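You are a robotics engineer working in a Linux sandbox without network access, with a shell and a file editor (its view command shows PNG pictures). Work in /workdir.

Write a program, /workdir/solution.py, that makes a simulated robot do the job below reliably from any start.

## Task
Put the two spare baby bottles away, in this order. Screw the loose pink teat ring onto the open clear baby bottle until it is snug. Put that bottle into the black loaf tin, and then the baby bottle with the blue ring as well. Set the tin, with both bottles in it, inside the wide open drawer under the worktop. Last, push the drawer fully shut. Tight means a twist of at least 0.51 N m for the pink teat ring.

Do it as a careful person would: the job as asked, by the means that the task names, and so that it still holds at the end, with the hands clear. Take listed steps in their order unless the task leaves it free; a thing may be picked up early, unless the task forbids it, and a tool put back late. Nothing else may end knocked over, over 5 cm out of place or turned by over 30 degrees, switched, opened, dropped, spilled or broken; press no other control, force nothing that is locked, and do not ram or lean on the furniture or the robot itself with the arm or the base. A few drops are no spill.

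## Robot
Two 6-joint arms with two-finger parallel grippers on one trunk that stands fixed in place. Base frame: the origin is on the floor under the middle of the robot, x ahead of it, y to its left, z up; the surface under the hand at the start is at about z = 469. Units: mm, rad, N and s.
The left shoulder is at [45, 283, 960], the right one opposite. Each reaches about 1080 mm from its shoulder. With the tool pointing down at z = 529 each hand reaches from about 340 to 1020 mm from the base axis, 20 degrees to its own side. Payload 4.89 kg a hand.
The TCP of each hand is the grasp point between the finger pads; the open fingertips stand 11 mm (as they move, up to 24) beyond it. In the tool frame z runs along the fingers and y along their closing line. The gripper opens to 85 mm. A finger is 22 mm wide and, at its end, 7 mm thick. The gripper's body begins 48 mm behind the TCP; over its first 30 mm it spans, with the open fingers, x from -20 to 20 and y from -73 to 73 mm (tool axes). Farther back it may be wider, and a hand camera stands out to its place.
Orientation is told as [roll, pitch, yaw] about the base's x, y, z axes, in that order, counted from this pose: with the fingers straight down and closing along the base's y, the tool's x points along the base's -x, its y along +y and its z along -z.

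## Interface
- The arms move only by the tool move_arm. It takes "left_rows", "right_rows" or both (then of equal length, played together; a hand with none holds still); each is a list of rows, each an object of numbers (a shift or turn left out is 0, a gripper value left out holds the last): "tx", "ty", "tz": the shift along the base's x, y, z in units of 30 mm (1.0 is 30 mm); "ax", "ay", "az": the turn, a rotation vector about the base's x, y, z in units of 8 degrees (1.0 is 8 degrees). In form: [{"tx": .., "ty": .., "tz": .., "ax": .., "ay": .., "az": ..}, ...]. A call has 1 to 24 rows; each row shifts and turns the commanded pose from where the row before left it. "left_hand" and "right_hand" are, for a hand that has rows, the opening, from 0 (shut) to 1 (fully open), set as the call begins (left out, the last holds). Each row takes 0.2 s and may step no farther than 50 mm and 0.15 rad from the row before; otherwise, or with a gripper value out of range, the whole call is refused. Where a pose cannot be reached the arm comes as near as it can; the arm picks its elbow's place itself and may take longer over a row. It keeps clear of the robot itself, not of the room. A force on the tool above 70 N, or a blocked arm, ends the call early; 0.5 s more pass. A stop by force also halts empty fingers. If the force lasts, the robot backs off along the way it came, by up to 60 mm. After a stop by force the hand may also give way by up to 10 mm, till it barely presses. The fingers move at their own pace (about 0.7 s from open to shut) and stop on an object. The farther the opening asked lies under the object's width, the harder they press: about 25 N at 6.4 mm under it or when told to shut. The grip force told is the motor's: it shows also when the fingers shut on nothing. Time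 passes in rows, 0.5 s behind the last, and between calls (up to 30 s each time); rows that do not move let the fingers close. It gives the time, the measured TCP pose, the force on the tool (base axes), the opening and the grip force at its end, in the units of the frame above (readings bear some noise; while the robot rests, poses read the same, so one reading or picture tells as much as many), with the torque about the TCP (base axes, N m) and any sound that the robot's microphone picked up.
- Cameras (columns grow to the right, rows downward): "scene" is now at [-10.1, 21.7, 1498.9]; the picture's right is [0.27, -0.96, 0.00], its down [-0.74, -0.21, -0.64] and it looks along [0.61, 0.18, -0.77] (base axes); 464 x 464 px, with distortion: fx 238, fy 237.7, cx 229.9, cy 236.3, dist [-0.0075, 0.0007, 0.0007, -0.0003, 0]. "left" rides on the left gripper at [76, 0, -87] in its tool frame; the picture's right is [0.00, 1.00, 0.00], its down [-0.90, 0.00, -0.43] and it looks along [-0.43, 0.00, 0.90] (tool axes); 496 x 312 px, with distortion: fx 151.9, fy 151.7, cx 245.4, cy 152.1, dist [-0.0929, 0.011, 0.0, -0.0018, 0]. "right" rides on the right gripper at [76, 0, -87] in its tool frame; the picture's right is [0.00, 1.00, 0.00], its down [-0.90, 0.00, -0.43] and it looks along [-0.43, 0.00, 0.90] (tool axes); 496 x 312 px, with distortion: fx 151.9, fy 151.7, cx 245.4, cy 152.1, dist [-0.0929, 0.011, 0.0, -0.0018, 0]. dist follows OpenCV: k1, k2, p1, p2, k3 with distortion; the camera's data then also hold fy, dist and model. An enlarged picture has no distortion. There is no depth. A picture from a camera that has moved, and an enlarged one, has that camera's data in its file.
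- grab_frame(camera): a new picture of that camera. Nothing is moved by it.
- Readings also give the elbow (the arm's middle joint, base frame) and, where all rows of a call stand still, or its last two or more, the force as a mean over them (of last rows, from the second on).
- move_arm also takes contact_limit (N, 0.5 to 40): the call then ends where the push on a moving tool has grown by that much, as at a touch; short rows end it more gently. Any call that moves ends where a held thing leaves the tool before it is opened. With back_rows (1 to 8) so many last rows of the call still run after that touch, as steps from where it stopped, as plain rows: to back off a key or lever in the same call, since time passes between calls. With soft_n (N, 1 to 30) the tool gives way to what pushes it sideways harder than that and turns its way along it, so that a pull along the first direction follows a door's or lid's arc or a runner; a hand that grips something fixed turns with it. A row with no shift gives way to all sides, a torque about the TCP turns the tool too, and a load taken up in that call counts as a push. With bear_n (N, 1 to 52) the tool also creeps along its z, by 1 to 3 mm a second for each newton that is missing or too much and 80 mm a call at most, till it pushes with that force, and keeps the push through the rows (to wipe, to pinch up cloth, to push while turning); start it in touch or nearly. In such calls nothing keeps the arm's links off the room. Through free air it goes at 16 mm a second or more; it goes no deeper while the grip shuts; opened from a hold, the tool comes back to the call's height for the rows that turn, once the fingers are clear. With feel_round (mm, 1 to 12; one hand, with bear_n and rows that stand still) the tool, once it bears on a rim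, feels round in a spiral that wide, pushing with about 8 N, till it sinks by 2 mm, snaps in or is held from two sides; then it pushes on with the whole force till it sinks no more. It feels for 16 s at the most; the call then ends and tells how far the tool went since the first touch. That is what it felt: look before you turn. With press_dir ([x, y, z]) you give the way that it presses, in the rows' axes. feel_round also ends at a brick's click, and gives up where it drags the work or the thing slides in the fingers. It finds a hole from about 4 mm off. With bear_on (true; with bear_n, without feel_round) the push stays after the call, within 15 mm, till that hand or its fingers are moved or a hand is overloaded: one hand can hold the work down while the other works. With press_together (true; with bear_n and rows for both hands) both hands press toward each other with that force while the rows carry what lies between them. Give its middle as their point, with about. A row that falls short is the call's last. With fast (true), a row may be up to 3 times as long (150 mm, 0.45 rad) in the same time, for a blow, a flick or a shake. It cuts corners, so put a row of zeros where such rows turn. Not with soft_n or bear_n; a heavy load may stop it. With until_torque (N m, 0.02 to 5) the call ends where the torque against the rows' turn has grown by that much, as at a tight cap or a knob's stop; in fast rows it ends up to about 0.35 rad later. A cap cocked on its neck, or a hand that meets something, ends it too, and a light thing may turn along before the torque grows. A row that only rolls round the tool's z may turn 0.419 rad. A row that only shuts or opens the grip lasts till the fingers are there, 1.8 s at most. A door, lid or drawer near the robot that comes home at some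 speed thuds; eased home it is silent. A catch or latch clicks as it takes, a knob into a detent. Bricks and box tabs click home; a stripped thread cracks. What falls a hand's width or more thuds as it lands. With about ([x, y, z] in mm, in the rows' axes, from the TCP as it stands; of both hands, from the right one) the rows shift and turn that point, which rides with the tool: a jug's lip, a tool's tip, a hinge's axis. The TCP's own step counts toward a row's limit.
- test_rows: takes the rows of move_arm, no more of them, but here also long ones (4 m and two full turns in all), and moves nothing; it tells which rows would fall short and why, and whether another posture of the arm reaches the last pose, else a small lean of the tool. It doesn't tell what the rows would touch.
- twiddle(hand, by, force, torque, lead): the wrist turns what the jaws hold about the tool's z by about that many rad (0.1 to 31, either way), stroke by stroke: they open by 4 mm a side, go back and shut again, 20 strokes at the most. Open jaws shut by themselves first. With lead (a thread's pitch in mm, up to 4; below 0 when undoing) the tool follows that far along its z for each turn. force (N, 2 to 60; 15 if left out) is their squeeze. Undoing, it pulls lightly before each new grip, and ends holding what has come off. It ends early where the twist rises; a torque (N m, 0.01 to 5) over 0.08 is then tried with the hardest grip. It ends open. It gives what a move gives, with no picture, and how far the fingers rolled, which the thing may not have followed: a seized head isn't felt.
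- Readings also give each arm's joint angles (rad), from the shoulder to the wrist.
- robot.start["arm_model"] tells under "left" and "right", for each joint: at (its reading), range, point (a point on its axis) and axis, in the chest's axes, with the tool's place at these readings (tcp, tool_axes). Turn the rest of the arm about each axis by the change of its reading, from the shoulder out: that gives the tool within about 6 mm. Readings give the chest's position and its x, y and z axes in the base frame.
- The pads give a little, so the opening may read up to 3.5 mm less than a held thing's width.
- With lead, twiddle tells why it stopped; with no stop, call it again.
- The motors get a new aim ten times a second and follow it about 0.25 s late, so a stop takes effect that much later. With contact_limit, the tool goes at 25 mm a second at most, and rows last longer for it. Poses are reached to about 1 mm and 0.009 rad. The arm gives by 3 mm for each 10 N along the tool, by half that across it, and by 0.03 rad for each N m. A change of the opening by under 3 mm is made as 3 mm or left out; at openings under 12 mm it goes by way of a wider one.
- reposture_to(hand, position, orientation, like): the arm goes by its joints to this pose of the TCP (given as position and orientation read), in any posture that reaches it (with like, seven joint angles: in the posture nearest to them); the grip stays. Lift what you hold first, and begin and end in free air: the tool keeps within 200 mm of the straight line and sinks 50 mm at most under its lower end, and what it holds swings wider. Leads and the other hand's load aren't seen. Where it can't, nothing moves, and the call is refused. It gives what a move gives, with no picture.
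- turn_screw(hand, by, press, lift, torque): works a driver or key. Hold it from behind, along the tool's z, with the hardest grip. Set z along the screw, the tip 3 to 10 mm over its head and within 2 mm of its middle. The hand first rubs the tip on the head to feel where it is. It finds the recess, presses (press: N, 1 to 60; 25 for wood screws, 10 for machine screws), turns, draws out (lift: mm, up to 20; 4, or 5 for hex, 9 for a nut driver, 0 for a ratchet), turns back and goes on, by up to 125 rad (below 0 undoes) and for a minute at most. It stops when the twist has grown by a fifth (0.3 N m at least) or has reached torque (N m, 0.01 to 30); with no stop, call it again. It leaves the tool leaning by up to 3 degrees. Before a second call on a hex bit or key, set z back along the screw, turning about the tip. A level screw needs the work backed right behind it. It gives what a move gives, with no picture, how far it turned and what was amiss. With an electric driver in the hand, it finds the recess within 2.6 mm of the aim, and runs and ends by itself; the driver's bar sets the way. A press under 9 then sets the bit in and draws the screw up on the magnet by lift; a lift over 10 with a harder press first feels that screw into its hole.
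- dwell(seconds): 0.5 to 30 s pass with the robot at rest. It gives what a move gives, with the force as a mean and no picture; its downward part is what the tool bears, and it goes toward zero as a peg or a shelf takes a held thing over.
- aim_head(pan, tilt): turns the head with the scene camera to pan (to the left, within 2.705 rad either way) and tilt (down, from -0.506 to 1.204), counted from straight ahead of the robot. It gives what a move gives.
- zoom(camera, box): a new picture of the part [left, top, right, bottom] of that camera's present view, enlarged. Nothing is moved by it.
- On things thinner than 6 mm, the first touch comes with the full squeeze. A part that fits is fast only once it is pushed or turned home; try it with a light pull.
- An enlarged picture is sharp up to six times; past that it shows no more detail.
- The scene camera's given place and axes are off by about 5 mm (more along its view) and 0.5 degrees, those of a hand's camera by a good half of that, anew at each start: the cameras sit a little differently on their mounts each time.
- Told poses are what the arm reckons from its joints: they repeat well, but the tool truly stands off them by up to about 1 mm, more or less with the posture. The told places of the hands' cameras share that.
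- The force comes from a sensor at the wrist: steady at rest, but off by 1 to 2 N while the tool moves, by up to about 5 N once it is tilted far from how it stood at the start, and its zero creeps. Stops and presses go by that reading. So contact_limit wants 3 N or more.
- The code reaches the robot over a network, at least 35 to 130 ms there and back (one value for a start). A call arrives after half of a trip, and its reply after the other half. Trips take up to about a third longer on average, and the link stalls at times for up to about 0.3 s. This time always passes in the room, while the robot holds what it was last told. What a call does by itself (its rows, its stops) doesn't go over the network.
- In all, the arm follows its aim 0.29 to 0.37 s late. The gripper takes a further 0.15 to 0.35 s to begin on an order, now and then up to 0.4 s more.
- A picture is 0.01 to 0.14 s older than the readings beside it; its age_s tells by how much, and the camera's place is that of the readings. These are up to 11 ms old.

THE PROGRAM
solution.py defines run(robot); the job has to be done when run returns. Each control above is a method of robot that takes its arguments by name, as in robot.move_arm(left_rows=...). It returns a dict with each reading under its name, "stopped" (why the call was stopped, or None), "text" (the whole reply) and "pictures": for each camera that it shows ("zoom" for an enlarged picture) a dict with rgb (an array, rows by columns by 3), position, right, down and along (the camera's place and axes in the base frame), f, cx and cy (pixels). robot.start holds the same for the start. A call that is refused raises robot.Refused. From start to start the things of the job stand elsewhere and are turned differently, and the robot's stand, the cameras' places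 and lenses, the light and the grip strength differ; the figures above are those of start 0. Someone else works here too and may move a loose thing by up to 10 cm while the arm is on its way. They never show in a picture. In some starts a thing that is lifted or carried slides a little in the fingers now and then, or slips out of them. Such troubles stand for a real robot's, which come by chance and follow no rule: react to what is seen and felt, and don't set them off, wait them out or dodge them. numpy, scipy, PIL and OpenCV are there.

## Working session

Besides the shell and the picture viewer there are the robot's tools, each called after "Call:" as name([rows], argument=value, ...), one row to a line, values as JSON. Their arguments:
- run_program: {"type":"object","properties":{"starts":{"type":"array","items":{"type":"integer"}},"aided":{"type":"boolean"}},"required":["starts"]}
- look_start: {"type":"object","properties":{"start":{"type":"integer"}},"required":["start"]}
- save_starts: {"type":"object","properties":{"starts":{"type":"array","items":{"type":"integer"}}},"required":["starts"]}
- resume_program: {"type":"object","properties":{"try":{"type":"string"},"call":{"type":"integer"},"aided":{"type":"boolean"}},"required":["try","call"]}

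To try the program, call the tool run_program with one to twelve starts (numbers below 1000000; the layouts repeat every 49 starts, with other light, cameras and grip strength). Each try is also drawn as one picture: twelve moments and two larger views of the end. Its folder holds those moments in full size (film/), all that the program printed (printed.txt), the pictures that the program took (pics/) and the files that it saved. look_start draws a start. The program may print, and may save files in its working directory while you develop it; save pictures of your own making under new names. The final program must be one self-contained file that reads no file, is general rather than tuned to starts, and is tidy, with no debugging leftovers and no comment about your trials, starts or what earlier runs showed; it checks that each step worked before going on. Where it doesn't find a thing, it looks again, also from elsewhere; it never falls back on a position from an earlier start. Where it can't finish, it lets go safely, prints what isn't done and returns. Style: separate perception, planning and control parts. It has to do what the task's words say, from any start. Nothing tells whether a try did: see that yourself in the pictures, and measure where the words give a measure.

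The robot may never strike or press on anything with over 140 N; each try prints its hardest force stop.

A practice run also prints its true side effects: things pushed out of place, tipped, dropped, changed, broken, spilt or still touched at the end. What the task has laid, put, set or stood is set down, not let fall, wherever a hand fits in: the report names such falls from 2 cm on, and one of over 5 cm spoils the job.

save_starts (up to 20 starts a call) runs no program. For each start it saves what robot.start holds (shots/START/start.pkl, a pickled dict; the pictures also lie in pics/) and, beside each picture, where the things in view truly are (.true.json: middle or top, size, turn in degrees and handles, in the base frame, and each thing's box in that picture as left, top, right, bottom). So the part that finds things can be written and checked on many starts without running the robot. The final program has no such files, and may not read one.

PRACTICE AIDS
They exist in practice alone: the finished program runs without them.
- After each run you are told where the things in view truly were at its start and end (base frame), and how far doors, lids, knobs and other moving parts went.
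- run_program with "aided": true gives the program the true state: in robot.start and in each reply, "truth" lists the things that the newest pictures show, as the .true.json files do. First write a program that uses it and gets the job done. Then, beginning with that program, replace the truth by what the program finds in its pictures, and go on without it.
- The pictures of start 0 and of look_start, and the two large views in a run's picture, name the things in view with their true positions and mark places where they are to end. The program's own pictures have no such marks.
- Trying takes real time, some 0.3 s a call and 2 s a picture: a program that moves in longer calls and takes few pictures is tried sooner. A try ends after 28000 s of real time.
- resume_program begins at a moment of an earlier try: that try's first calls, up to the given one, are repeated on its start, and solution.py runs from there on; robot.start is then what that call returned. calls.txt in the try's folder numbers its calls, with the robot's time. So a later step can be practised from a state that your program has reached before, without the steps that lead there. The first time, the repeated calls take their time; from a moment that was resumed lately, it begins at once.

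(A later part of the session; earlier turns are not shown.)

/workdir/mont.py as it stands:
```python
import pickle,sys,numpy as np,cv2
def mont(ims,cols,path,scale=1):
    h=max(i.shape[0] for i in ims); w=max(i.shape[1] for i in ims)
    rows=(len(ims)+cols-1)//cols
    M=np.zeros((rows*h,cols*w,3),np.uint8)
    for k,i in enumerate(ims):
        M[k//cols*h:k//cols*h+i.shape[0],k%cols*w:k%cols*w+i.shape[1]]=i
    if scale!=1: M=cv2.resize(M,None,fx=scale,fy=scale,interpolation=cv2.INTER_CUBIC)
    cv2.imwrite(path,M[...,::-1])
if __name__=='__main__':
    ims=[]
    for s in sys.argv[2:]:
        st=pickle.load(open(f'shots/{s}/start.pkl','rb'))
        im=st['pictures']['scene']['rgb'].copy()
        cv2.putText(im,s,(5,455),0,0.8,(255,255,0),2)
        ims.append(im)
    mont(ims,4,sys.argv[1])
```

```bash
cd /workdir; cat src/e_ctrl.py src/f_job.py src/z_truth.py data.py
```

```text
# ======================================================================================
# Control
# ======================================================================================

ROW_SHIFT, ROW_TURN, MOST_ROWS = 30.0, math.radians(8.0), 24
TOOL_AT_ZERO = np.diag([-1.0, 1.0, -1.0])

# Paces: the most that one row may shift and turn.
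QUICK, LOADED, CAREFUL, FEELING, CREEP = (44.0, 0.14), (26.0, 0.08), (12.0, 0.06), (4.5, 0.04), (1.5, 0.02)
ROLLING = (5.0, 0.36)
TOUCH_N = 4.0


def row_batches(poses, pace):
    """Lists of rows, one for each call, that pass along the poses and ease in and out."""
    effort = np.maximum(length(np.diff(origin(poses), axis=0)) / pace[0], length(turn_between(poses[:-1], poses[1:])) / pace[1])
    done = np.r_[0.0, np.cumsum(effort + 1e-6)]
    calls = math.ceil(done[-1] / (MOST_ROWS - 3))
    count = math.ceil(done[-1] / calls) + 2
    share = np.minimum(np.minimum(np.arange(1, count + 1), np.arange(count, 0, -1)), 3.0)
    marks = np.minimum(np.r_[0.0, np.cumsum(np.tile(share, calls))] * done[-1] / (share.sum() * calls), done[-1])
    shifts = np.diff([np.interp(marks, done, axis) for axis in origin(poses).T]).T
    rotations = Slerp(done, Rotation.from_matrix(poses[:, :3, :3]))(marks)
    steps = np.c_[shifts / ROW_SHIFT, (rotations[1:] * rotations[:-1].inv()).as_rotvec() / ROW_TURN]
    rows = [dict(zip(("tx", "ty", "tz", "ax", "ay", "az"), step)) for step in steps.tolist()]
    return [rows[start:start + count] for start in range(0, len(rows), count)]


class Body:
    """The robot's newest readings, and its plain moves."""

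    def __init__(self, robot):
        self.robot, self.reading = robot, robot.start
        chest = np.array(robot.start["chest position"])
        self.arms = {hand: Arm(robot.start["arm_model"][hand], chest) for hand in HANDS}

    def call(self, control, **arguments):
        try:
            reply = getattr(self.robot, control)(**arguments)
        except self.robot.Refused as refusal:
            raise Setback(f"{control} was refused: {refusal}") from refusal
        if "left_position" in reply:
            self.reading = reply
        return reply

    def pose(self, hand):
        pose = frame(np.array(self.reading[f"{hand}_position"]))
        pose[:3, :3] = Rotation.from_euler("xyz", self.reading[f"{hand}_orientation"]).as_matrix() @ TOOL_AT_ZERO
        return pose

    def joints(self, hand):
        return np.array(self.reading[f"{hand}_joint angles"])[REAL_JOINTS]

    def opening(self, hand):
        return self.reading[f"{hand}_opening"]

    def force(self, hand):
        return np.array(self.reading[f"{hand}_wrist_force"])

    def play(self, hand, rows, opening=None, **options):
        if opening is not None:
            options[f"{hand}_hand"] = min(opening / FULL_OPENING, 1.0)
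        return self.call("move_arm", **{f"{hand}_rows": rows}, **options)

    def stay(self, hand, rows=1, **options):
        return self.play(hand, [{"tx": 0.0}] * rows, **options)

    def follow(self, hand, poses, pace=QUICK, **options):
        """Move the tool through the poses; returns whether a touch that was asked for ended it."""
        poses = np.concatenate([self.pose(hand)[None], np.reshape(poses, (-1, 4, 4))])
        for rows in row_batches(poses, pace):
            stopped = self.play(hand, rows + [{"tx": 0.0}], **options)["stopped"]
            if stopped and "contact_limit" in options and "as much as was asked" in stopped:
                return True
            if stopped:
                raise Setback(stopped)
        if length(origin(self.pose(hand)) - origin(poses[-1])) > 15:
            raise Setback(f"the {hand} hand did not get where it was sent")
        return False

    def settle(self, hand, pose):
        """Take out what is left between the tool and a pose that it has nearly reached."""
        self.stay(hand, 2)
        now = self.pose(hand)
        if length(origin(now) - origin(pose)) > 0.4 or length(turn_between(now, pose)) > 0.006:
            self.follow(hand, pose, CAREFUL)

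    def feel(self, hand, shift, pace=CREEP, limit=TOUCH_N):
        """Shift the tool until it touches something; returns whether it did."""
        return self.follow(hand, shifted(self.pose(hand), shift), pace, contact_limit=limit)


class Handler:
    """Looks for things, takes them, carries them and sets them down, checking each step."""

    def __init__(self, body, eyes):
        self.body, self.eyes, self.scene = body, eyes, eyes.scene
        self.planner = Planner(self.scene, body)
        self.carried = {}      # for a hand that has lifted something: its name, and the tool's pose in its frame

    # ---- empty hands

    def travel(self, hand, goals, opening=None):
        """Bring an empty hand to the first of the goals that it has a way to."""
        self.withdraw(hand)
        for goal in goals:
            if (way := self.planner.free_way(hand, goal)) is not None:
                self.body.follow(hand, way, opening=opening)
                return
        raise Setback(f"the {hand} arm has no clear way")

    def withdraw(self, hand):
        """Back out and rise above everything on the worktop."""
        if self.body.pose(hand)[2, 3] < HOVER_Z - 20:
            way = self.planner.way_up(hand)
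            self.body.follow(hand, way[:2], CAREFUL)
            self.body.follow(hand, way[2:])

    def rest(self, hand):
        poses = self.planner.rest_poses(hand)
        if not any(length(origin(pose) - origin(self.body.pose(hand))) < 10 for pose in poses):
            self.travel(hand, poses, FULL_OPENING)

    def look_at(self, hand, target, distance=420.0, dip=math.radians(60.0)):
        """Bring a hand's camera to face the target; returns whether that could be done."""
        poses = self.planner.look_poses(hand, target, distance, dip)
        if poses:
            self.travel(hand, poses, FULL_OPENING)
        return bool(poses)

    # ---- taking

    def take(self, hand, name, grip, space_now, jaws=None):
        """Close in on a thing, looking again on the way since it may have been moved, and grip it."""
        body, things = self.body, self.scene.things
        wide, width = jaws or JAWS[name]
        way = space_now().approaches(grip[None])[0][0]
        self.travel(hand, way[:1], wide)
        for stretch, pace in ((slice(1, 4), LOADED), (slice(4, 6), CAREFUL)):
            expected = things[name]
            self.eyes.inspect(name, hand)
            way = things[name] @ np.linalg.inv(expected) @ way
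            if length(origin(things[name]) - origin(expected)) > 35 or space_now().along(way[None, stretch.start:])[0] < -4:
                raise Setback(f"the {name} is not where it was")
            body.follow(hand, way[stretch], pace)
        body.settle(hand, way[-1])
        body.stay(hand, opening=0.0)
        body.stay(hand, 2)
        if not self.grips(hand, width):
            raise Setback(f"the fingers closed to {body.opening(hand):.0f} mm, not on the {name}")
        if name != TIN:
            things[name] = shifted(things[name], (origin(body.pose(hand)) - origin(way[-1])) * [1, 1, 0])

    def grips(self, hand, width):
        return abs(self.body.opening(hand) - width) < 6.0

    # ---- carrying

    def bring(self, name, places):
        """Move a thing to the best of the places that places() gives; returns False if no hand can."""
        try:
            for self.planner.slack in CLUTTER_SLACKS:
                goals, costs = places()
                if len(goals) and (choice := self.planner.choose_grip(name, goals, costs)):
                    break
            else:
                return False
            hand, grip = choice
            self.take(hand, name, grip, lambda: self.planner.taking_space(hand, name))
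            self.set_down(hand, self.carry(hand, name, places))
            self.let_go(hand, name)
            return True
        finally:
            self.planner.slack = 0.0

    def move_load(self, hand, poses, pace, **options):
        """Follow poses with a thing in the hand, and keep the scene up to date."""
        name, hold = self.carried[hand]
        riders = [name] + self.planner.contents(name)
        try:
            return self.body.follow(hand, poses, pace, **options)
        finally:
            change = self.body.pose(hand) @ np.linalg.inv(self.scene.things[name] @ hold)
            for rider in riders:
                self.scene.things[rider] = change @ self.scene.things[rider]
            if not self.grips(hand, JAWS[name][1]):
                del self.carried[hand]
                for rider in riders:
                    del self.scene.things[rider]
                raise Setback(f"the {name} slipped out of the fingers")

    def carry(self, hand, name, places):
        """Carry a gripped thing to above one of the places, and return that place."""
        self.eyes.watch(besides=[name] + self.planner.contents(name))
        for _ in range(3):
            goals, costs = places()
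            plan = self.planner.carry(hand, name, self.body.pose(hand), goals, costs) if len(goals) else None
            if plan is None:
                break
            goal, way = plan
            self.carried.setdefault(hand, (name, np.linalg.inv(self.scene.things[name]) @ self.body.pose(hand)))
            self.move_load(hand, way[:1], CAREFUL)
            self.move_load(hand, way[1:], LOADED)
            if name == TIN or not self.scene.over_tin(goal):
                return goal
            expected = self.scene.things[TIN]
            self.eyes.inspect(TIN, hand)
            shift = origin(self.scene.things[TIN] @ np.linalg.inv(expected) @ goal) - origin(goal)
            if length(shift) < 20:
                self.move_load(hand, shifted(self.body.pose(hand), shift), CAREFUL)
                return shifted(goal, shift)
        raise Setback(f"there is no way to carry the {name}")

    def set_down(self, hand, goal):
        """Lower the thing in the hand until it stands."""
        name = self.carried[hand][0]

        def height():
            return self.scene.things[name][2, 3] - goal[2, 3]

        def lower(to, pace, **options):
            return height() > to and self.move_load(hand, shifted(self.body.pose(hand), (to - height()) * UP), pace, **options)

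        limit = TOUCH_N + (WEIGHT_OF_TIN if name == TIN else 0.0)
        lower(LIFT_OVER_TIN - 10 if name != TIN else 60.0, LOADED)
        if not (lower(8.0, FEELING, contact_limit=limit) or lower(-14.0, CREEP, contact_limit=limit)):
            raise Setback(f"the {name} met nothing to stand on")
        if height() > 22:
            self.move_load(hand, shifted(self.body.pose(hand), 30 * UP), CAREFUL)
            raise Setback(f"the {name} met something on its way down")
        things, left = self.scene.things, height()
        for rider in [name] + self.planner.contents(name):
            things[rider] = frame(origin(things[rider]) - left * UP, yaw_of(things[rider]))

    def let_go(self, hand, name):
        """Open the hand, draw it back and see that the thing stands where it was left."""
        self.carried.pop(hand, None)
        self.body.stay(hand, opening=JAWS[name][0])
        self.body.stay(hand, 2)
        way = self.planner.way_up(hand)
        self.body.follow(hand, way[:2], CAREFUL)
        try:
            self.eyes.inspect(name, hand)
        finally:
            self.body.follow(hand, way[2:])

    def free_hands(self):
        """Set down whatever is carried, open both hands and draw them in."""
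        for hand, (name, _) in list(self.carried.items()):
            try:
                self.set_down(hand, self.carry(hand, name, lambda: self.planner.free_spots(name, [hand])))
            except Setback:
                if hand in self.carried:
                    self.body.feel(hand, -500 * UP, FEELING, TOUCH_N + (WEIGHT_OF_TIN if name == TIN else 0.0))
            self.carried.pop(hand, None)
        for hand in sorted(HANDS, key=lambda hand: -self.body.pose(hand)[2, 3]):
            if self.body.reading[f"{hand}_finger_force"] > 5 and self.body.opening(hand) > 3:
                self.body.stay(hand, opening=self.body.opening(hand) + 24)
                self.body.stay(hand, 2)
            self.rest(hand)


# ======================================================================================
# The job
# ======================================================================================

TIGHTENING_TORQUE = 1.3 * SNUG_TORQUE
THREAD_LEAD = 3.5
MOST_SETBACKS = 4


class Job:
    """Takes whichever step is due, judging by what is seen, until all is done."""

    def __init__(self, robot):
        self.body = Body(robot)
        self.eyes = Eyes(self.body)
        self.handler = Handler(self.body, self.eyes)
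        self.scene, self.planner = self.eyes.scene, self.handler.planner
        self.ring_tight = self.drawer_shut = False

    def steps_left(self):
        scene = self.scene
        steps = (("screw the pink ring on", self.ring_tight, self.screw_ring),
                 ("put the pink bottle into the tin", scene.in_tin(PINK), lambda: self.put_in_tin(PINK)),
                 ("put the blue bottle into the tin", scene.in_tin(BLUE), lambda: self.put_in_tin(BLUE)),
                 ("set the tin in the drawer", scene.in_drawer(TIN), self.put_tin_away),
                 ("push the drawer shut", self.drawer_shut, self.push_drawer))
        return [(words, action) for words, done, action in steps if not done]

    def run(self):
        setbacks = 0
        while self.steps_left() and setbacks < MOST_SETBACKS:
            try:
                self.handler.free_hands()
                if self.scene.pushed == 0:
                    self.survey()
                self.steps_left()[0][1]()
            except Setback as setback:
                setbacks += 1
                print(f"Setback: {setback}")
        try:
            self.handler.free_hands()
        except Setback as setback:
            print(f"The hands are not drawn in: {setback}")
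        left = [words for words, _ in self.steps_left()]
        print("Not done: " + "; ".join(left) if left else "Done.")

    # ---- finding the things

    def missing(self):
        needed = [PINK] if self.ring_tight or PINK in self.scene.things else [OPEN, RING]
        return [name for name in needed + [BLUE, TIN] if name not in self.scene.things]

    def survey(self):
        self.eyes.survey(self.handler, self.missing)

    # ---- the ring

    def screw_ring(self):
        """Do what screwing needs next: make room, or hold the bottle and turn the ring on."""
        planner, handler, things = self.planner, self.handler, self.scene.things
        bottle = planner.bottle()
        options = planner.choose_screwing(with_ring=bottle == OPEN)
        if not options:
            options = planner.choose_screwing(with_ring=False)
            if not (options and handler.bring(RING, lambda: planner.free_spots(RING, [options[0].screwer]))):
                raise Setback("there is no place to screw the ring on")
        elif length(options[0].spot - origin(things[bottle])) > 1:
            spots = frame(np.array([option.spot for option in options])), 0.5 * np.arange(len(options))
            if not (handler.bring(bottle, lambda: spots) or handler.bring(bottle, lambda: planner.free_spots(bottle, HANDS))):
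                raise Setback(f"no hand can move the {bottle}")
        else:
            plan = options[0]
            handler.take(plan.holder, bottle, plan.hold, lambda: planner.holding_space(plan.holder), JAWS[OPEN])
            neck = self.pinpoint(plan.screwer, bottle)
            if bottle == OPEN:
                self.seat_ring(plan.screwer, neck)
            else:
                self.body.follow(plan.screwer, self.over_neck(plan.screwer, neck, RING_SEATED_Z), CAREFUL)
            self.tighten(plan.screwer)
            handler.let_go(plan.screwer, PINK)

    def pinpoint(self, hand, name):
        """A bottle's foot, seen from above with the wrist turned both ways so that the camera's errors cancel."""
        sweep = self.planner.sweep(hand, origin(self.scene.things[name]), NECK_LOOK_Z + (name == PINK) * 40)
        way = self.planner.taking_space(hand, name).approaches(sweep[:1], standoff=0.0)[0][0]
        self.handler.travel(hand, way[:1], FULL_OPENING)
        sightings = []
        for poses, pace in ((way[1:4], CAREFUL), (sweep[1:], ROLLING)):
            self.body.follow(hand, poses, pace)
            self.body.settle(hand, poses[-1])
            sightings.append(self.eyes.sight(name, hand))
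        self.eyes.calibrate(hand, *sightings)
        self.scene.things[name] = frame((sightings[0].foot + sightings[1].foot) / 2)
        return origin(self.scene.things[name])

    def over_neck(self, hand, neck, ring_z):
        """The upright tool pose that has the ring's foot so far above the bottle's foot."""
        return tool_frame(neck + (ring_z + RING_GRIP_Z) * UP, yaw_of(self.body.pose(hand)) + math.pi, math.pi / 2)

    def seat_ring(self, hand, neck):
        """Fetch the ring and let it down over the neck."""
        body, handler, planner = self.body, self.handler, self.planner
        grips, room = planner.ring_grips(hand)
        if room[0] < LEAST_ROOM:
            raise Setback("the ring cannot be reached beside the bottle")
        handler.take(hand, RING, grips[0], lambda: planner.taking_space(hand, RING))
        handler.carry(hand, RING, lambda: (frame(neck + (BOTTLE_HEIGHT + LIFT) * UP)[None], np.zeros(1)))
        above = self.over_neck(hand, neck, BOTTLE_HEIGHT + 7)
        handler.move_load(hand, above, CAREFUL)
        body.settle(hand, above)
        seated_z = neck[2] + RING_SEATED_Z + RING_GRIP_Z
        if not handler.move_load(hand, shifted(above, -24 * UP), CREEP, contact_limit=TOUCH_N):
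            raise Setback("the ring met no bottle")
        if body.pose(hand)[2, 3] > seated_z + 2.5:
            felt = body.stay(hand, 2, bear_n=8.0, feel_round=6.0)["stopped"] or ""
            if body.pose(hand)[2, 3] > seated_z + 2.5 and "sank" not in felt and "two sides" not in felt:
                handler.move_load(hand, shifted(body.pose(hand), 25 * UP), CAREFUL)
                raise Setback("the ring does not drop over the neck")
        del handler.carried[hand], self.scene.things[RING]
        self.scene.things[PINK] = self.scene.things.pop(OPEN)

    def tighten(self, hand):
        """Turn the seated ring until the wrist measures more twist than snug needs."""
        for _ in range(2):
            reply = self.body.call("twiddle", hand=hand, by=7.0, force=30.0, torque=TIGHTENING_TORQUE, lead=THREAD_LEAD)
            if "rose to the torque" in reply["text"]:
                self.ring_tight = True
                return
        raise Setback("the ring did not get tight")

    # ---- the tin

    def put_in_tin(self, name):
        """Do what filling needs next: draw the tin near, or stand the bottle in it."""
        planner, handler = self.planner, self.handler
        if not planner.contents(TIN) and planner.loading_room(self.scene.things[TIN][None])[0] < 20:
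            if not handler.bring(TIN, planner.tin_stations):
                raise Setback("no hand can draw the tin near")
        elif not (handler.bring(name, lambda: planner.slots(name)) or handler.bring(name, lambda: planner.free_spots(name, HANDS))):
            raise Setback(f"no hand can bring the {name} to the tin")

    def put_tin_away(self):
        if not (self.handler.bring(TIN, self.planner.drawer_places) or self.handler.bring(TIN, self.planner.tin_stations)):
            raise Setback("no hand can lift the tin")

    # ---- the drawer

    def push_drawer(self):
        """Push the drawer in as far as one stroke goes; the last stroke eases it home."""
        body, scene, inward = self.body, self.scene, self.scene.room[:3, 0]
        if (push := self.planner.choose_push()) is None:
            raise Setback("no hand can push the drawer")
        hand, way = push.hand, self.planner.way_to_push(push.touch)
        self.handler.travel(hand, way[:1], 0.0)
        body.follow(hand, way[1:-1], LOADED)
        before, last = scene.pushed, scene.pushed + push.stroke > DRAWER_TRAVEL - 1
        try:
            body.follow(hand, shifted(push.touch, max(push.stroke - 20 * last, 0) * inward), CAREFUL)
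            print("PUSH", round(body.force(hand) @ inward), end=" ")
            if last:
                t = body.feel(hand, 35 * inward, limit=20.0)
                print("HOME", t, round(before + (origin(body.pose(hand)) - origin(push.touch)) @ inward, 1))
                self.drawer_shut = t
        finally:
            scene.pushed = min(max(before, before + (origin(body.pose(hand)) - origin(push.touch)) @ inward), DRAWER_TRAVEL)
        body.follow(hand, self.planner.way_to_push(body.pose(hand))[-2::-1], LOADED)


def run(robot):
    Job(robot).run()
import pickle
TRUE = {OPEN: 'pink baby bottle', PINK: 'pink baby bottle', BLUE: 'chilled milk bottle', TIN: 'loaf tin', RING: 'pink teat ring'}
@dataclass
class Sighting:
    foot: np.ndarray
    tool: np.ndarray
class Eyes:
    def __init__(self, body):
        self.body = body; self.cameras = Cameras(body); self.n = 0; self.T = {}
        self.note(body.robot.start)
        d = self.T['wide middle drawer inside']; room = frame(np.array(d['top']) * [1, 1, 0], math.radians(d['yaw'] + 90))
        c = Clutter.cells(); u, v = c[..., 0], c[..., 1]
        self.scene = Scene(room, Clutter(room, ((u > 365) & (v > 5) & (v < 275)) | ((u > 285) & (v > 325)) | ((u > 455) & (v < -850))))
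        self.surveyed = False
        for p in self.cameras.first: self.save(p, 'first')
    def note(self, r):
        for t in r.get('truth', []): self.T[t['name']] = t
    def true(self, name):
        t = self.T[TRUE[name]]
        if t['tilt'] > 8: print('TILTED', t)
        return frame(np.r_[t['centre'][:2], t['foot_top_z'][0]], math.radians(t['yaw']) if name == TIN else 0.0)
    def save(self, p, tag):
        if p is None: print('no picture', tag); return
        self.note(self.body.reading); self.n += 1
        d = {k: v for k, v in p.__dict__.items()}
        pickle.dump(dict(pic=d, tag=tag, truth=dict(self.T), fresh=[t['name'] for t in self.body.reading.get('truth', [])], things=dict(self.scene.things), room=self.scene.room), open(f'p{self.n:03d}_{tag}.pkl', 'wb'))
    def around(self, name, margin):
        s = moved_spheres(self.scene.things[name], thing_spheres(name))
        return (s[:, None, :3] + (s[:, 3:, None] + margin) * np.vstack([np.eye(3), -np.eye(3)])).reshape(-1, 3)
    def update(self, name):
        new = self.true(name); old = self.scene.things.get(name)
        if old is not None and name == TIN and abs(wrap(yaw_of(new) - yaw_of(old))) > 1.57: new = new @ frame(np.zeros(3), math.pi)
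        if old is not None and length(origin(new) - origin(old)) > 4: print('  moved', name, np.round(origin(new) - origin(old)), 't', self.body.reading['clock'])
        self.scene.things[name] = new
    def survey(self, handler, missing):
        room = self.scene.room
        if not self.surveyed:
            self.surveyed = True
            self.save(self.cameras.aim_head(placed(room, vec([330], -250, 930))[0]), 'head')
            self.save(self.cameras.close_up('scene', placed(room, vec(*combinations((146, 700), (-800, 200), (910, 1070))))), 'survey')
            for hand, v in (('left', -40), ('right', -480)):
                if handler.look_at(hand, placed(room, vec([400], v, 910))[0]): self.save(self.cameras.whole(hand), 'survey')
                else: print('no look', hand)
                handler.rest(hand)
        else: self.watch()
        for n in missing(): self.update(n)
    def watch(self, besides=()):
        names = [n for n in self.scene.things if n not in besides and not self.scene.in_drawer(n)]
        if names: self.save(self.cameras.close_up('scene', np.vstack([self.around(n, 100) for n in names])), 'watch')
        for n in names: self.update(n)
    def inspect(self, name, hand):
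        self.save(self.cameras.close_up(hand, self.around(name, 40)), 'inspect_' + name.split()[0] + name.split()[1]); self.update(name)
    def sight(self, name, hand):
        self.save(self.cameras.close_up(hand, self.around(name, 5)), 'sight'); return Sighting(origin(self.true(name)), self.body.pose(hand))
    def calibrate(self, hand, a, b): pass
_call = Body.call
def _logged(self, control, **a):
    r = _call(self, control, **a)
    known = ('clock', 'left_', 'right_', 'chest', 'head pan', 'left joints', 'right joints')
    extra = [l[:150] for l in r['text'].split('\n') if not l.startswith(known) and 'as much as was asked' not in l]
    if control in ('move_arm', 'twiddle') and extra:
        h = a.get('hand') or ('left' if 'left_rows' in a else 'right')
        print('   ', r['clock'], control, h, r[h + '_position'], r[h + '_wrist_force'], r[h + '_opening'], r[h + '_finger_force'], extra)
    return r
Body.call = _logged
_take = Handler.take
def _take2(self, hand, name, grip, *a):
    _take(self, hand, name, grip, *a)
    print(f"[{self.body.reading['clock']:.0f} {hand[0]} {name} p{math.degrees(math.asin(min(1,-grip[2,2]))):.0f} {self.body.reading[hand + '_finger_force']:.0f}N]", end=' ')
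Handler.take = _take2
_carry = Handler.carry
def _carry2(self, hand, name, places):
    goal = _carry(self, hand, name, places); e = self.eyes
    e.save(e.cameras.close_up(hand, e.around(name, 25)), 'held_' + name.split()[0] + name.split()[1])
    t = e.T[TRUE[name]]; h = {TIN: 35, RING: 25.5}.get(name, 56); d = np.array(t['centre']) - placed(self.scene.things[name], vec([0], 0, h))[0]
    if length(d) > 2.5 or t['tilt'] > 1: print('\n  HELD', name, np.round(d), 'tilt', t['tilt'], 'op', self.body.opening(hand))
    return goal
Handler.carry = _carry2
import sys,time,json,pickle,glob,os
PARTS=[f for f in ('a_model','b_kin','c_scene','c_camera','c_see','d_plan') if os.path.exists(f'/workdir/src/{f}.py')]
for _f in PARTS: exec(compile(open(f'/workdir/src/{_f}.py').read(),_f,'exec'))
from mont import mont
TRUE = {OPEN: 'pink baby bottle', PINK: 'pink baby bottle', BLUE: 'chilled milk bottle', TIN: 'loaf tin', RING: 'pink teat ring'}
def load(f):
    d=pickle.load(open(f,'rb')); p=Picture.__new__(Picture); p.__dict__.update(d['pic']); p.d=d; p.file=f
    if hasattr(p,'prepare'): p.prepare()
    return p
def true(p,name):
    t=p.d['truth'][TRUE[name]]
    return frame(np.r_[t['centre'][:2],t['foot_top_z'][0]],math.radians(t['yaw']) if name==TIN else 0.)
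def files(pat,runs='01[56]_*'): return sorted(glob.glob(f'/workdir/runs/{runs}/p*_{pat}.pkl'))
def show(ims,cols,path,size=None):
    ims=[i if i.ndim==3 else np.dstack([i]*3) for i in ims]
    if size: ims=[cv2.resize(i,(size,int(size*i.shape[0]/i.shape[1])),interpolation=cv2.INTER_AREA) for i in ims]
    W=max(i.shape[1] for i in ims); rows=[]
    for k in range(0,len(ims),cols):
        r=ims[k:k+cols]; H=max(i.shape[0] for i in r); o=np.zeros((H,W*cols,3),np.uint8)
        for j,i in enumerate(r): o[:i.shape[0],j*W:j*W+i.shape[1]]=i
        rows.append(o)
    cv2.imwrite('/workdir/view/'+path,np.vstack(rows)[...,::-1])
```

```bash
cd /workdir; cat src/b_kin.py; sed -n 1,330p src/d_plan.py
```

```text
# ======================================================================================
# Kinematics
# ======================================================================================

FULL_OPENING = 85.0
CAMERA_IN_TOOL = np.array([76.0, 0.0, -87.0])
CAMERA_TILT = math.radians(25.5)
REAL_JOINTS = [0, 1, 3, 4, 5, 6]


def tip_length(opening):
    """How far the fingertips stand beyond the TCP."""
    return float(np.interp(opening, [25, 52, 68, 85], [24, 20.5, 17, 11]))


def gripper_spheres(opening):
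    """Spheres [x, y, z, radius] in tool axes: the wrist end with the camera, and the hand."""
    half, tip = opening / 2, tip_length(opening)
    wrist = [(0, 0, -135, 40), (0, 0, -108, 38), (-38, 0, -105, 20), (82, 0, -99, 19), (54, 0, -112, 12)]
    hand = [(0, side * y, z, radius) for side in (1, -1) for y, z, radius in (
        (15, -72, 24), (57, -70, 16), (half / 2 + 37, -47, 16), (half / 2 + 16, -45, 17),
        (half + 16, tip - 38, 14), (half + 4, tip - 26, 11), (half + 3, tip - 10, 10))]
    return np.array(wrist, float), np.array(hand, float)


class Arm:
    """One arm in its elbow-up posture, with link lengths read from the robot's own model."""

    def __init__(self, model, chest):
        point, axis = np.array(model["point"]), np.array(model["axis"])
        self.base = point[0] + chest
        self.sense = float(np.sign(axis[0][2]))
        across = self.sense * axis[1]
        self.upper_offset = (point[1] - point[0]) @ across
        self.fore_offset = (point[4] - point[0]) @ across
        self.wrist_offset = (point[5] - point[0]) @ across
        self.upper, self.fore = (length(np.cross(point[b] - point[a], across)) for a, b in ((1, 3), (3, 4)))
        self.wrist = abs((point[6] - point[5]) @ axis[5])
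        self.tool = abs((np.array(model["tcp"]) - point[5]) @ axis[6])
        self.low, self.high = np.array(model["range"])[REAL_JOINTS].T
        # Keep away from the stretched elbow and the straight wrist.
        self.low[2], self.low[4], self.high[4] = 0.12, 0.3, math.pi - 0.3

    def _plane(self, swing):
        return vec(np.cos(swing), np.sin(swing), 0.0), vec(-np.sin(swing), np.cos(swing), 0.0)

    def solve(self, pose):
        """Joint angles for tool poses; NaN where a pose is out of reach."""
        x, z = pose[..., :3, 0], pose[..., :3, 2]
        centre = origin(pose) - self.tool * z - self.base
        with np.errstate(invalid="ignore"):
            swing = np.arctan2(centre[..., 1], centre[..., 0]) - self.sense * np.arcsin(
                self.wrist_offset / length(centre[..., :2]))
            out, across = self._plane(swing)
            link = unit(np.cross(z, across))
            knuckle = centre - self.wrist * link
            far, high = dot(knuckle, out), knuckle[..., 2]
            elbow = np.arccos((far ** 2 + high ** 2 - self.upper ** 2 - self.fore ** 2) / (2 * self.upper * self.fore))
        shoulder = np.arctan2(far, high) - np.arctan2(self.fore * np.sin(elbow), self.upper + self.fore * np.cos(elbow))
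        bend = shoulder + elbow - np.arctan2(-link[..., 2], dot(link, out))
        middle = (self.low[3] + self.high[3]) / 2
        side = np.arccos(np.clip(self.sense * dot(z, across), -1, 1))
        roll = self.sense * np.arctan2(dot(np.cross(x, link), z), -dot(link, x))
        return np.stack([self.sense * wrap(swing), shoulder, elbow, middle + wrap(bend - middle), side, roll], -1)

    def _chain(self, joints):
        q = [joints[..., k, None] for k in range(6)]
        out, across = self._plane(self.sense * joints[..., 0])
        inward = self.sense * across
        elbow = self.base + self.upper * (np.sin(q[1]) * out + np.cos(q[1]) * UP)
        knuckle = elbow + self.fore * (np.sin(q[1] + q[2]) * out + np.cos(q[1] + q[2]) * UP)
        droop = q[1] + q[2] - q[3]
        link = np.cos(droop) * out - np.sin(droop) * UP
        z = np.cos(q[4]) * inward + np.sin(q[4]) * np.cross(across, link)
        x = -np.cos(q[5]) * link - self.sense * np.sin(q[5]) * np.cross(z, link)
        tcp = knuckle + self.wrist_offset * inward + self.wrist * link + self.tool * z
        return from_axes(tcp, x, z), inward, elbow, knuckle, link

    def pose(self, joints):
        return self._chain(joints)[0]

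    def leeway(self, joints):
        """Distance to the nearest joint limit, a hundredth of a radian counting as a millimetre."""
        room = np.minimum(joints - self.low, self.high - joints).min(-1)
        return np.nan_to_num(100.0 * room, nan=-999.0)

    def links(self, joints):
        """The tool pose, and centres and radii of spheres that cover the arm, the wrist last."""
        pose, inward, elbow, knuckle, link = self._chain(joints)
        z = pose[..., :3, 2]
        upper, fore, wrist = (offset * inward for offset in (self.upper_offset, self.fore_offset, self.wrist_offset))
        centre = knuckle + wrist + self.wrist * link
        rods = ((self.base + upper, elbow + upper, 7, 60), (elbow + upper / 2, elbow, 2, 62),
                (elbow + fore, knuckle + fore, 9, 46), (knuckle - 10 * inward, knuckle + wrist / 2, 2, 46),
                (knuckle + wrist - 15 * link, centre - 45 * link, 2, 46), (centre - 15 * z, centre + 70 * z, 3, 45))
        centres = [a + share * (b - a) for a, b, count, _ in rods for share in np.linspace(0, 1, count)]
        return pose, np.stack(centres, -2), np.repeat([rod[3] for rod in rods], [rod[2] for rod in rods])

    def spheres(self, joints, opening):
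        """Centres and radii of spheres that cover the arm and its gripper."""
        pose, centres, radii = self.links(joints)
        gripper = np.vstack(gripper_spheres(opening))
        return np.concatenate([centres, placed(pose, gripper[:, :3])], -2), np.r_[radii, gripper[:, 3]]


# ======================================================================================
# Planning
# ======================================================================================

ENOUGH_ROOM = 35.0             # more clearance than this earns nothing
LEAST_ROOM = 4.0
CLUTTER_SLACKS = (0.0, 15.0)
TRAVEL_ROOMS = (24.0, 12.0, 6.0)
STANDOFF = 75.0                # last straight stretch to a grip
HOVER_Z = 1112.0               # from here the hand clears everything that may have been moved
HOVER_STYLES = ((55, 0, 0), (55, 14, 40), (0, 0, 25), (0, 28, 70))     # least pitch, lean, pull toward the base
LIFT = 18.0
LIFT_OVER_TIN = TIN_HEIGHT + 26.0
TIN_LEAN = math.radians(22.0)  # at this lean, pads and flange hold the tin level
HOLD_PITCH, HOLD_HEIGHT = math.radians(25.0), 57.0
RING_GRIP_Z = 23.0
NECK_LOOK_Z = WORKTOP_Z + BOTTLE_HEIGHT + 45.0
HEADINGS = np.radians(np.arange(-180.0, 180.0, 10.0))

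# Opening on the way in, and the opening that the thing gives when it is gripped.
JAWS = {OPEN: (80.0, 58.0), RING: (76.0, 52.0), PINK: (76.0, 52.0), BLUE: (76.0, 52.0), TIN: (40.0, 10.0)}


def thing_spheres(name):
    """Spheres [x, y, z, radius] that cover a thing, in its own frame."""
    if name == TIN:
        x, y = np.array(TIN_HALF) - 8
        rim = [(a, b, 63, 8) for a in np.linspace(-x, x, 7) for b in (-y, y)]
        rim += [(a, b, 63, 8) for a in (-x, x) for b in (-y / 3, y / 3)]
        return np.array(rim + [(a, b, 27, 30) for a in np.linspace(-85, 85, 5) for b in (-25, 25)], float)
    body = [(28, 31), (50, 30), (75, 30), (89, 24)]
    stack = {OPEN: body, RING: [(18, 27), (41, 10)]}.get(name, body + [(108, 26), (141, 12)])
    return np.array([(0, 0, z, radius) for z, radius in stack], float)


def moved_spheres(pose, spheres):
    return np.c_[placed(pose, spheres[:, :3]), spheres[:, 3]]


def box(name, pose, u, v, z):
    """A named block, given by its spans in an upright frame."""
    spans = np.array([u, v, z], float)
    return name, pose @ frame(spans.mean(1)), (spans[:, 1] - spans[:, 0]) / 2


def box_distance(pose, half, points):
    outside = np.abs(local(pose, points)) - half
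    return length(np.maximum(outside, 0)) + np.minimum(outside.max(-1), 0)


def furniture(room, pushed):
    """The kitchen and the robot's stand as blocks, with the drawer pushed in by so much."""
    wide, drawer, base = (-3000, 3000), room @ frame(vec(pushed, 0, 0)), np.eye(4)
    return [
        box("worktop", room, (WORKTOP_EDGE_U, WALL_U), wide, (870, WORKTOP_Z - 8)),
        box("cupboards", room, (FRONTS_U, WALL_U), wide, (0, 880)),
        box("wall", room, (WALL_U, 1500), wide, (0, 2500)),
        box("wall cupboards", room, (WALL_CUPBOARD_U, WALL_U), wide, (WALL_CUPBOARD_Z, 2500)),
        box("upper handles", room, (UPPER_HANDLE_U - 7, FRONTS_U), wide, (UPPER_HANDLE_Z - 8, UPPER_HANDLE_Z + 8)),
        box("left handles", room, (UPPER_HANDLE_U - 7, FRONTS_U), (PANEL_HALF + 50, 3000), (0, 860)),
        box("right handles", room, (UPPER_HANDLE_U - 7, FRONTS_U), (-3000, -PANEL_HALF - 50), (0, 860)),
        box("panel", drawer, (PANEL_OUT_U, PANEL_IN_U), (-PANEL_HALF, PANEL_HALF), (420, DRAWER_TOP_Z)),
        box("handle", drawer, (HANDLE_U - 7, PANEL_OUT_U), (-HANDLE_HALF, HANDLE_HALF), (HANDLE_Z - 8, HANDLE_Z + 8)),
        box("drawer floor", drawer, (PANEL_IN_U, DRAWER_BACK_U), (-DRAWER_HALF, DRAWER_HALF), (420, DRAWER_FLOOR_Z - 8)),
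        box("left side", drawer, (PANEL_IN_U, DRAWER_BACK_U), (DRAWER_HALF - 5, DRAWER_HALF + 20), (420, DRAWER_TOP_Z)),
        box("right side", drawer, (PANEL_IN_U, DRAWER_BACK_U), (-DRAWER_HALF - 20, 5 - DRAWER_HALF), (420, DRAWER_TOP_Z)),
        box("stand", base, (-125, 165), (-555, 555), (760, 800)),
        box("column", base, (-60, 100), (-80, 80), (0, 800)),
        box("neck", base, (-125, -45), (-40, 40), (800, 1450)),
        box("head", base, (-150, 40), (-90, 90), (1420, 1620)),
    ]


class Space:
    """Measures the room that one arm, its gripper and its load have among the obstacles."""

    def __init__(self, arm, opening, boxes, balls, clutter, slack, load=None, touching=()):
        self.arm, self.boxes, self.balls, self.touching = arm, boxes, balls, touching
        self.clutter, self.slack = clutter, slack
        wrist, hand = gripper_spheres(opening)
        near = hand if load is None else np.vstack([hand, load])
        self.carried = np.vstack([wrist, near])
        self.may_touch = len(near)

    def at_joints(self, joints):
        room = self.arm.leeway(joints)
        reached = room > 0
        if reached.any():
            room[reached] = np.minimum(room[reached], self._gaps(joints[reached]))
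        return room

    def at_poses(self, poses):
        return self.at_joints(self.arm.solve(poses))

    def along(self, ways):
        """The least room on each of a batch of ways (N, S, 4, 4), up to what is enough."""
        joints = self.arm.solve(ways)
        room = self.arm.leeway(joints).min(-1)
        room[np.nan_to_num(np.abs(np.diff(joints, axis=-2))).max((-1, -2), initial=0) > 2.0] = -999.0
        usable = room > 0
        if usable.any():
            room[usable] = self.at_joints(joints[usable]).min(-1)
        return np.minimum(room, ENOUGH_ROOM)

    def approaches(self, grips, standoff=STANDOFF):
        """For each grip the way in that has most room, and that room."""
        ways = way_in(grips, standoff, self.arm.base, HOVER_STYLES[0])
        room = self.along(ways)
        at_grip = np.minimum(self.at_poses(grips), ENOUGH_ROOM)
        for style in HOVER_STYLES[1:]:
            tight = np.flatnonzero((room < at_grip - 3) & (at_grip > -50))
            if len(tight) == 0:
                break
            others = way_in(grips[tight], standoff, self.arm.base, style)
            gain = self.along(others) - room[tight]
            ways[tight[gain > 3]] = others[gain > 3]
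            room[tight[gain > 3]] += gain[gain > 3]
        return ways, room

    def _gaps(self, joints):
        pose, links, link_radii = self.arm.links(joints)
        carried = placed(pose, self.carried[:, :3])
        centres, radii = np.concatenate([links, carried], 1), np.r_[link_radii, self.carried[:, 3]]
        gaps = [(self.clutter.distance(centres) - radii).min(1) + self.slack]
        for name, block, half in self.boxes:
            part = self._part(name)
            gaps.append((box_distance(block, half, centres[:, part]) - radii[part]).min(1))
        for name, balls in self.balls:
            part = self._part(name)
            gaps.append(ball_gaps(centres[:, part], radii[part], balls[:, :3], balls[:, 3]))
        gaps.append(ball_gaps(carried, self.carried[:, 3], links[:, :17], link_radii[:17]))
        return np.min(gaps, 0)

    def _part(self, name):
        return slice(-self.may_touch if name in self.touching else None)


def ball_gaps(centres, radii, others, other_radii):
    """The least gap between spheres (N, K) and other spheres (M) or (N, M)."""
    squares = (dot(centres, centres)[..., None] + dot(others, others)[..., None, :]
               - 2 * centres @ np.swapaxes(others, -1, -2))
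    return (np.sqrt(np.maximum(squares, 0)) - radii[:, None] - other_radii).min((1, 2))


def best_first(bounds, evaluate, wanted=6, chunk=150, budget=9000):
    """Indices of the best candidates; evaluate(indices) is dear and never exceeds the bounds."""
    order = np.argsort(-bounds, kind="stable")
    order = order[np.isfinite(bounds[order])][:budget]
    values = np.empty(0)
    for start in range(0, len(order), chunk):
        if len(values) >= wanted and np.sort(values)[-wanted] >= bounds[order[start]]:
            break
        values = np.r_[values, evaluate(order[start:start + chunk])]
    return [order[k] for k in np.argsort(-values, kind="stable")[:wanted] if np.isfinite(values[k])]


def acceptable(room, least=LEAST_ROOM):
    return np.where(room >= least, room, -np.inf)


def connect(start, end, room_at, draw_vias, scale):
    """Closely spaced states from start to end, by the shortest clear way with up to two corners.

    The clearance asked for eases off near ends that have less. Returns None if there is no way.
    """
    at_ends = room_at(np.array([start, end])) - 2.0

    def states_of(corners):
        pieces = [np.linspace(a, b, 2 + int(length((b - a) * scale) / 20))[1:] for a, b in zip(corners, corners[1:])]
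        return np.vstack([start[None]] + pieces)

    def is_clear(states, wanted):
        needed = np.minimum.reduce([np.full(len(states), wanted)] + [
            room + 0.1 * length((states - state) * scale) for room, state in zip(at_ends, (start, end))])
        return bool((room_at(states) >= needed).all())

    for wanted in TRAVEL_ROOMS:
        if is_clear(direct := states_of([start, end]), wanted):
            return direct
        vias = draw_vias(700)
        vias = vias[room_at(vias) >= wanted]
        ways = [[start, via, end] for via in vias] + [[start, a, b, end] for a, b in zip(vias, np.roll(vias, 1, 0))]
        ways.sort(key=lambda corners: length(np.diff(corners, axis=0) * scale).sum())
        for corners in ways[:400]:
            if is_clear(states := states_of(corners), wanted):
                return states
    return None


def pitched(poses, heading, angle):
    """The poses turned about their own level axes so that what points along heading dips by the angle."""
    result = poses.copy()
    result[:, :3, :3] = Rotation.from_rotvec(np.cross(UP, heading) * angle[:, None]).as_matrix() @ poses[:, :3, :3]
    return result


def way_in(grips, standoff, base, style):
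    """Poses (N, 6, 4, 4) down to each grip from a hover, where the hand stops to look."""
    least_pitch, lean, pull = math.radians(style[0]), math.radians(style[1]), style[2]
    pitch = np.arcsin(np.clip(-grips[:, 2, 2], -1, 1))
    standoff = np.clip((HOVER_Z - 20 - grips[:, 2, 3]) / np.maximum(np.sin(pitch), 0.1), 0, standoff)
    near = backed(grips, standoff)
    ahead, outward = unit(grips[:, :3, 2] * [1, 1, 0]), unit((origin(grips) - base) * [1, 1, 0])
    steeper = np.maximum(least_pitch - pitch, 0)
    hover = pitched(pitched(near, ahead, steeper), outward, -np.clip(pitch - math.radians(40.0), 0, lean))
    rise = np.maximum(HOVER_Z - near[:, 2, 3], 0)[:, None] * UP - 170 * steeper[:, None] * ahead - pull * outward
    way = np.stack([shifted(hover, rise), shifted(hover, rise * 0.6), shifted(near, rise * 0.15), near,
                    backed(grips, standoff / 2), grips], 1)
    low = grips[:, 2, 3] < DRAWER_TOP_Z
    way[low, :3] = shifted(near[low, None], np.array([1.0, 0.45, 0.2])[:, None] * (rise[low] * UP)[:, None])
    return way


def round_grips(foot, styles):
    """Grips from all sides on an upright round thing; a style is (pitch, height, inset, penalty)."""
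    style, heading, side = combinations(np.arange(len(styles)), HEADINGS, (1, -1))
    pitch, height, inset, penalty = np.array(styles, float)[style].T
    keep = (side > 0) | (pitch < 89)
    grips = backed(tool_frame(foot + height[:, None] * UP, heading, np.radians(pitch), side), inset)
    return grips[keep], penalty[keep]


def wall_grips(loaded):
    """Grips on the tin's wall in the tin's frame; a loaded tin is taken by a long side's middle."""
    quarter, along, lean, side = combinations(
        (1, 3) if loaded else range(4), (0,) if loaded else (0, -0.55, 0.55),
        (0,) if loaded else np.radians((0, -20, 20, -38, 38, -50, 50)), (1, -1))
    outward = vec(np.cos(quarter * math.pi / 2), np.sin(quarter * math.pi / 2), 0.0)
    lengthwise = np.cross(UP, outward)
    reach, half_wall = (np.where(quarter % 2, a, b) for a, b in (TIN_HALF[::-1], TIN_HALF))
    inward = -outward * math.sin(TIN_LEAN) - UP * math.cos(TIN_LEAN)
    cos, sin = np.cos(lean)[:, None], np.sin(lean)[:, None]
    z, x = cos * inward + sin * lengthwise, (cos * lengthwise - sin * inward) * side[:, None]
    flange = outward * (reach - TIN_FLANGE / 2)[:, None] + lengthwise * (along * half_wall)[:, None] + (TIN_HEIGHT - 1) * UP
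    penalty = 6 * np.abs(lean) + 8 * np.abs(along) + 3 * (quarter % 2 == 0)
    return backed(from_axes(flange, x, z), -8.0), penalty


def grips_on(name, pose, loaded=False):
    """All the ways to take a thing: tool poses, and how much less each is liked."""
    if name == TIN:
        grips, penalty = wall_grips(loaded)
        return pose @ grips, penalty
    band = RING_TIGHT_Z + BAND_HEIGHT / 2
    styles = {
        OPEN: [(35, 64, 5, 0), (45, 72, 5, 1), (25, 57, 4, 2), (55, 77, 6, 3)],
        RING: [(90, RING_GRIP_Z, 0, 0), (70, 15, 11, 4), (55, 15, 12, 8)],
    }.get(name, [(90, band + 1, 9, 0), (75, band + 1, 9, 1), (60, band + 2, 8, 2), (45, band + 2, 7, 4), (30, band + 1, 6, 7)])
    return round_grips(origin(pose), styles)


@dataclass
class Screwing:
    """Who holds the bottle where and how, and who turns the ring."""
    holder: str
    screwer: str
    spot: np.ndarray
    hold: np.ndarray
    heading: float


@dataclass
class Push:
    """One straight push on the drawer's front, from the touch on."""
    hand: str
    touch: np.ndarray
    stroke: float


class Planner:
    """Chooses grips, places and ways from the scene and from how the arms stand."""

    def __init__(self, scene, body):
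        self.scene, self.body, self.arms = scene, body, body.arms
        self.random = np.random.default_rng(0)
        self.slack = 0.0       # how much of the clutter map's generous outline may be used up

    # ---- obstacles

    def space(self, hand, opening, load=None, touching=(), things=None, other=None, travelling=False, pushed=None):
        """The obstacles for one hand; things and other stand in for how all stands now."""
        scene, other_hand = self.scene, HANDS[hand == "left"]
        boxes = furniture(scene.room, scene.pushed if pushed is None else pushed)
        boxes.append(box("other base", frame(self.arms[other_hand].base), (-65, 65), (-65, 65), (-170, 70)))
        if travelling:
            boxes.append(box("things", scene.room, (WORKTOP_EDGE_U, WALL_U), (-3000, 3000), (WORKTOP_Z, HOVER_Z - 55)))
        if other is None:
            other = np.column_stack(self.arms[other_hand].spheres(self.body.joints(other_hand), self.body.opening(other_hand)))
        balls = [("other arm", other)]
        for name, pose in (scene.things if things is None else things).items():
            if name == TIN:
                boxes.append((TIN, pose @ frame(UP * TIN_HEIGHT / 2), np.r_[TIN_HALF, TIN_HEIGHT / 2]))
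            else:
                balls.append((name, moved_spheres(pose, thing_spheres(name))))
        return Space(self.arms[hand], opening, boxes, balls, scene.clutter, self.slack, load, touching)

    def without(self, *names):
        return {name: pose for name, pose in self.scene.things.items() if name not in names}

    def room_for(self, name, poses, ignored=()):
        """The room that a thing would have all round it at places on the worktop."""
        own = thing_spheres(name)
        centres = placed(poses, own[:, :3])
        gaps = [(self.scene.clutter.distance(centres) - own[:, 3]).min(1),
                (local(self.scene.room, centres)[..., 0] - own[:, 3]).min(1) - WORKTOP_EDGE_U + 25]
        for other, pose in self.without(name, *ignored).items():
            balls = moved_spheres(pose, thing_spheres(other))
            gaps.append(ball_gaps(centres, own[:, 3], balls[:, :3], balls[:, 3]))
        return np.min(gaps, 0)

    def worktop_points(self, depths, step):
        u, v = combinations(WORKTOP_EDGE_U + np.asarray(depths), np.arange(-1200.0, 1200.0, step))
        points = placed(self.scene.room, vec(u, v, WORKTOP_Z))
        return points[np.min([length(points - arm.base) for arm in self.arms.values()], 0) < 1050]

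    # ---- ways

    def free_way(self, hand, goal, load=None):
        """Tool poses that bring a hand to the goal, above everything on the worktop."""
        arm = self.arms[hand]
        space = self.space(hand, FULL_OPENING, load=load, travelling=True)
        start, end = self.body.joints(hand), arm.solve(goal)

        def draw_vias(count):
            spread = self.random.uniform(0.1, 0.7, (count, 1)) * [0.8, 0.8, 1.0, 1.0, 0.5, 0.3]
            return start + self.random.uniform(0, 1, (count, 1)) * (end - start) + self.random.normal(size=(count, 6)) * spread

        joints = None if arm.leeway(end) <= 0 else connect(
            start, end, space.at_joints, draw_vias, np.array([800, 800, 550, 260, 240, 100.0]))
        return None if joints is None else arm.pose(joints)
```

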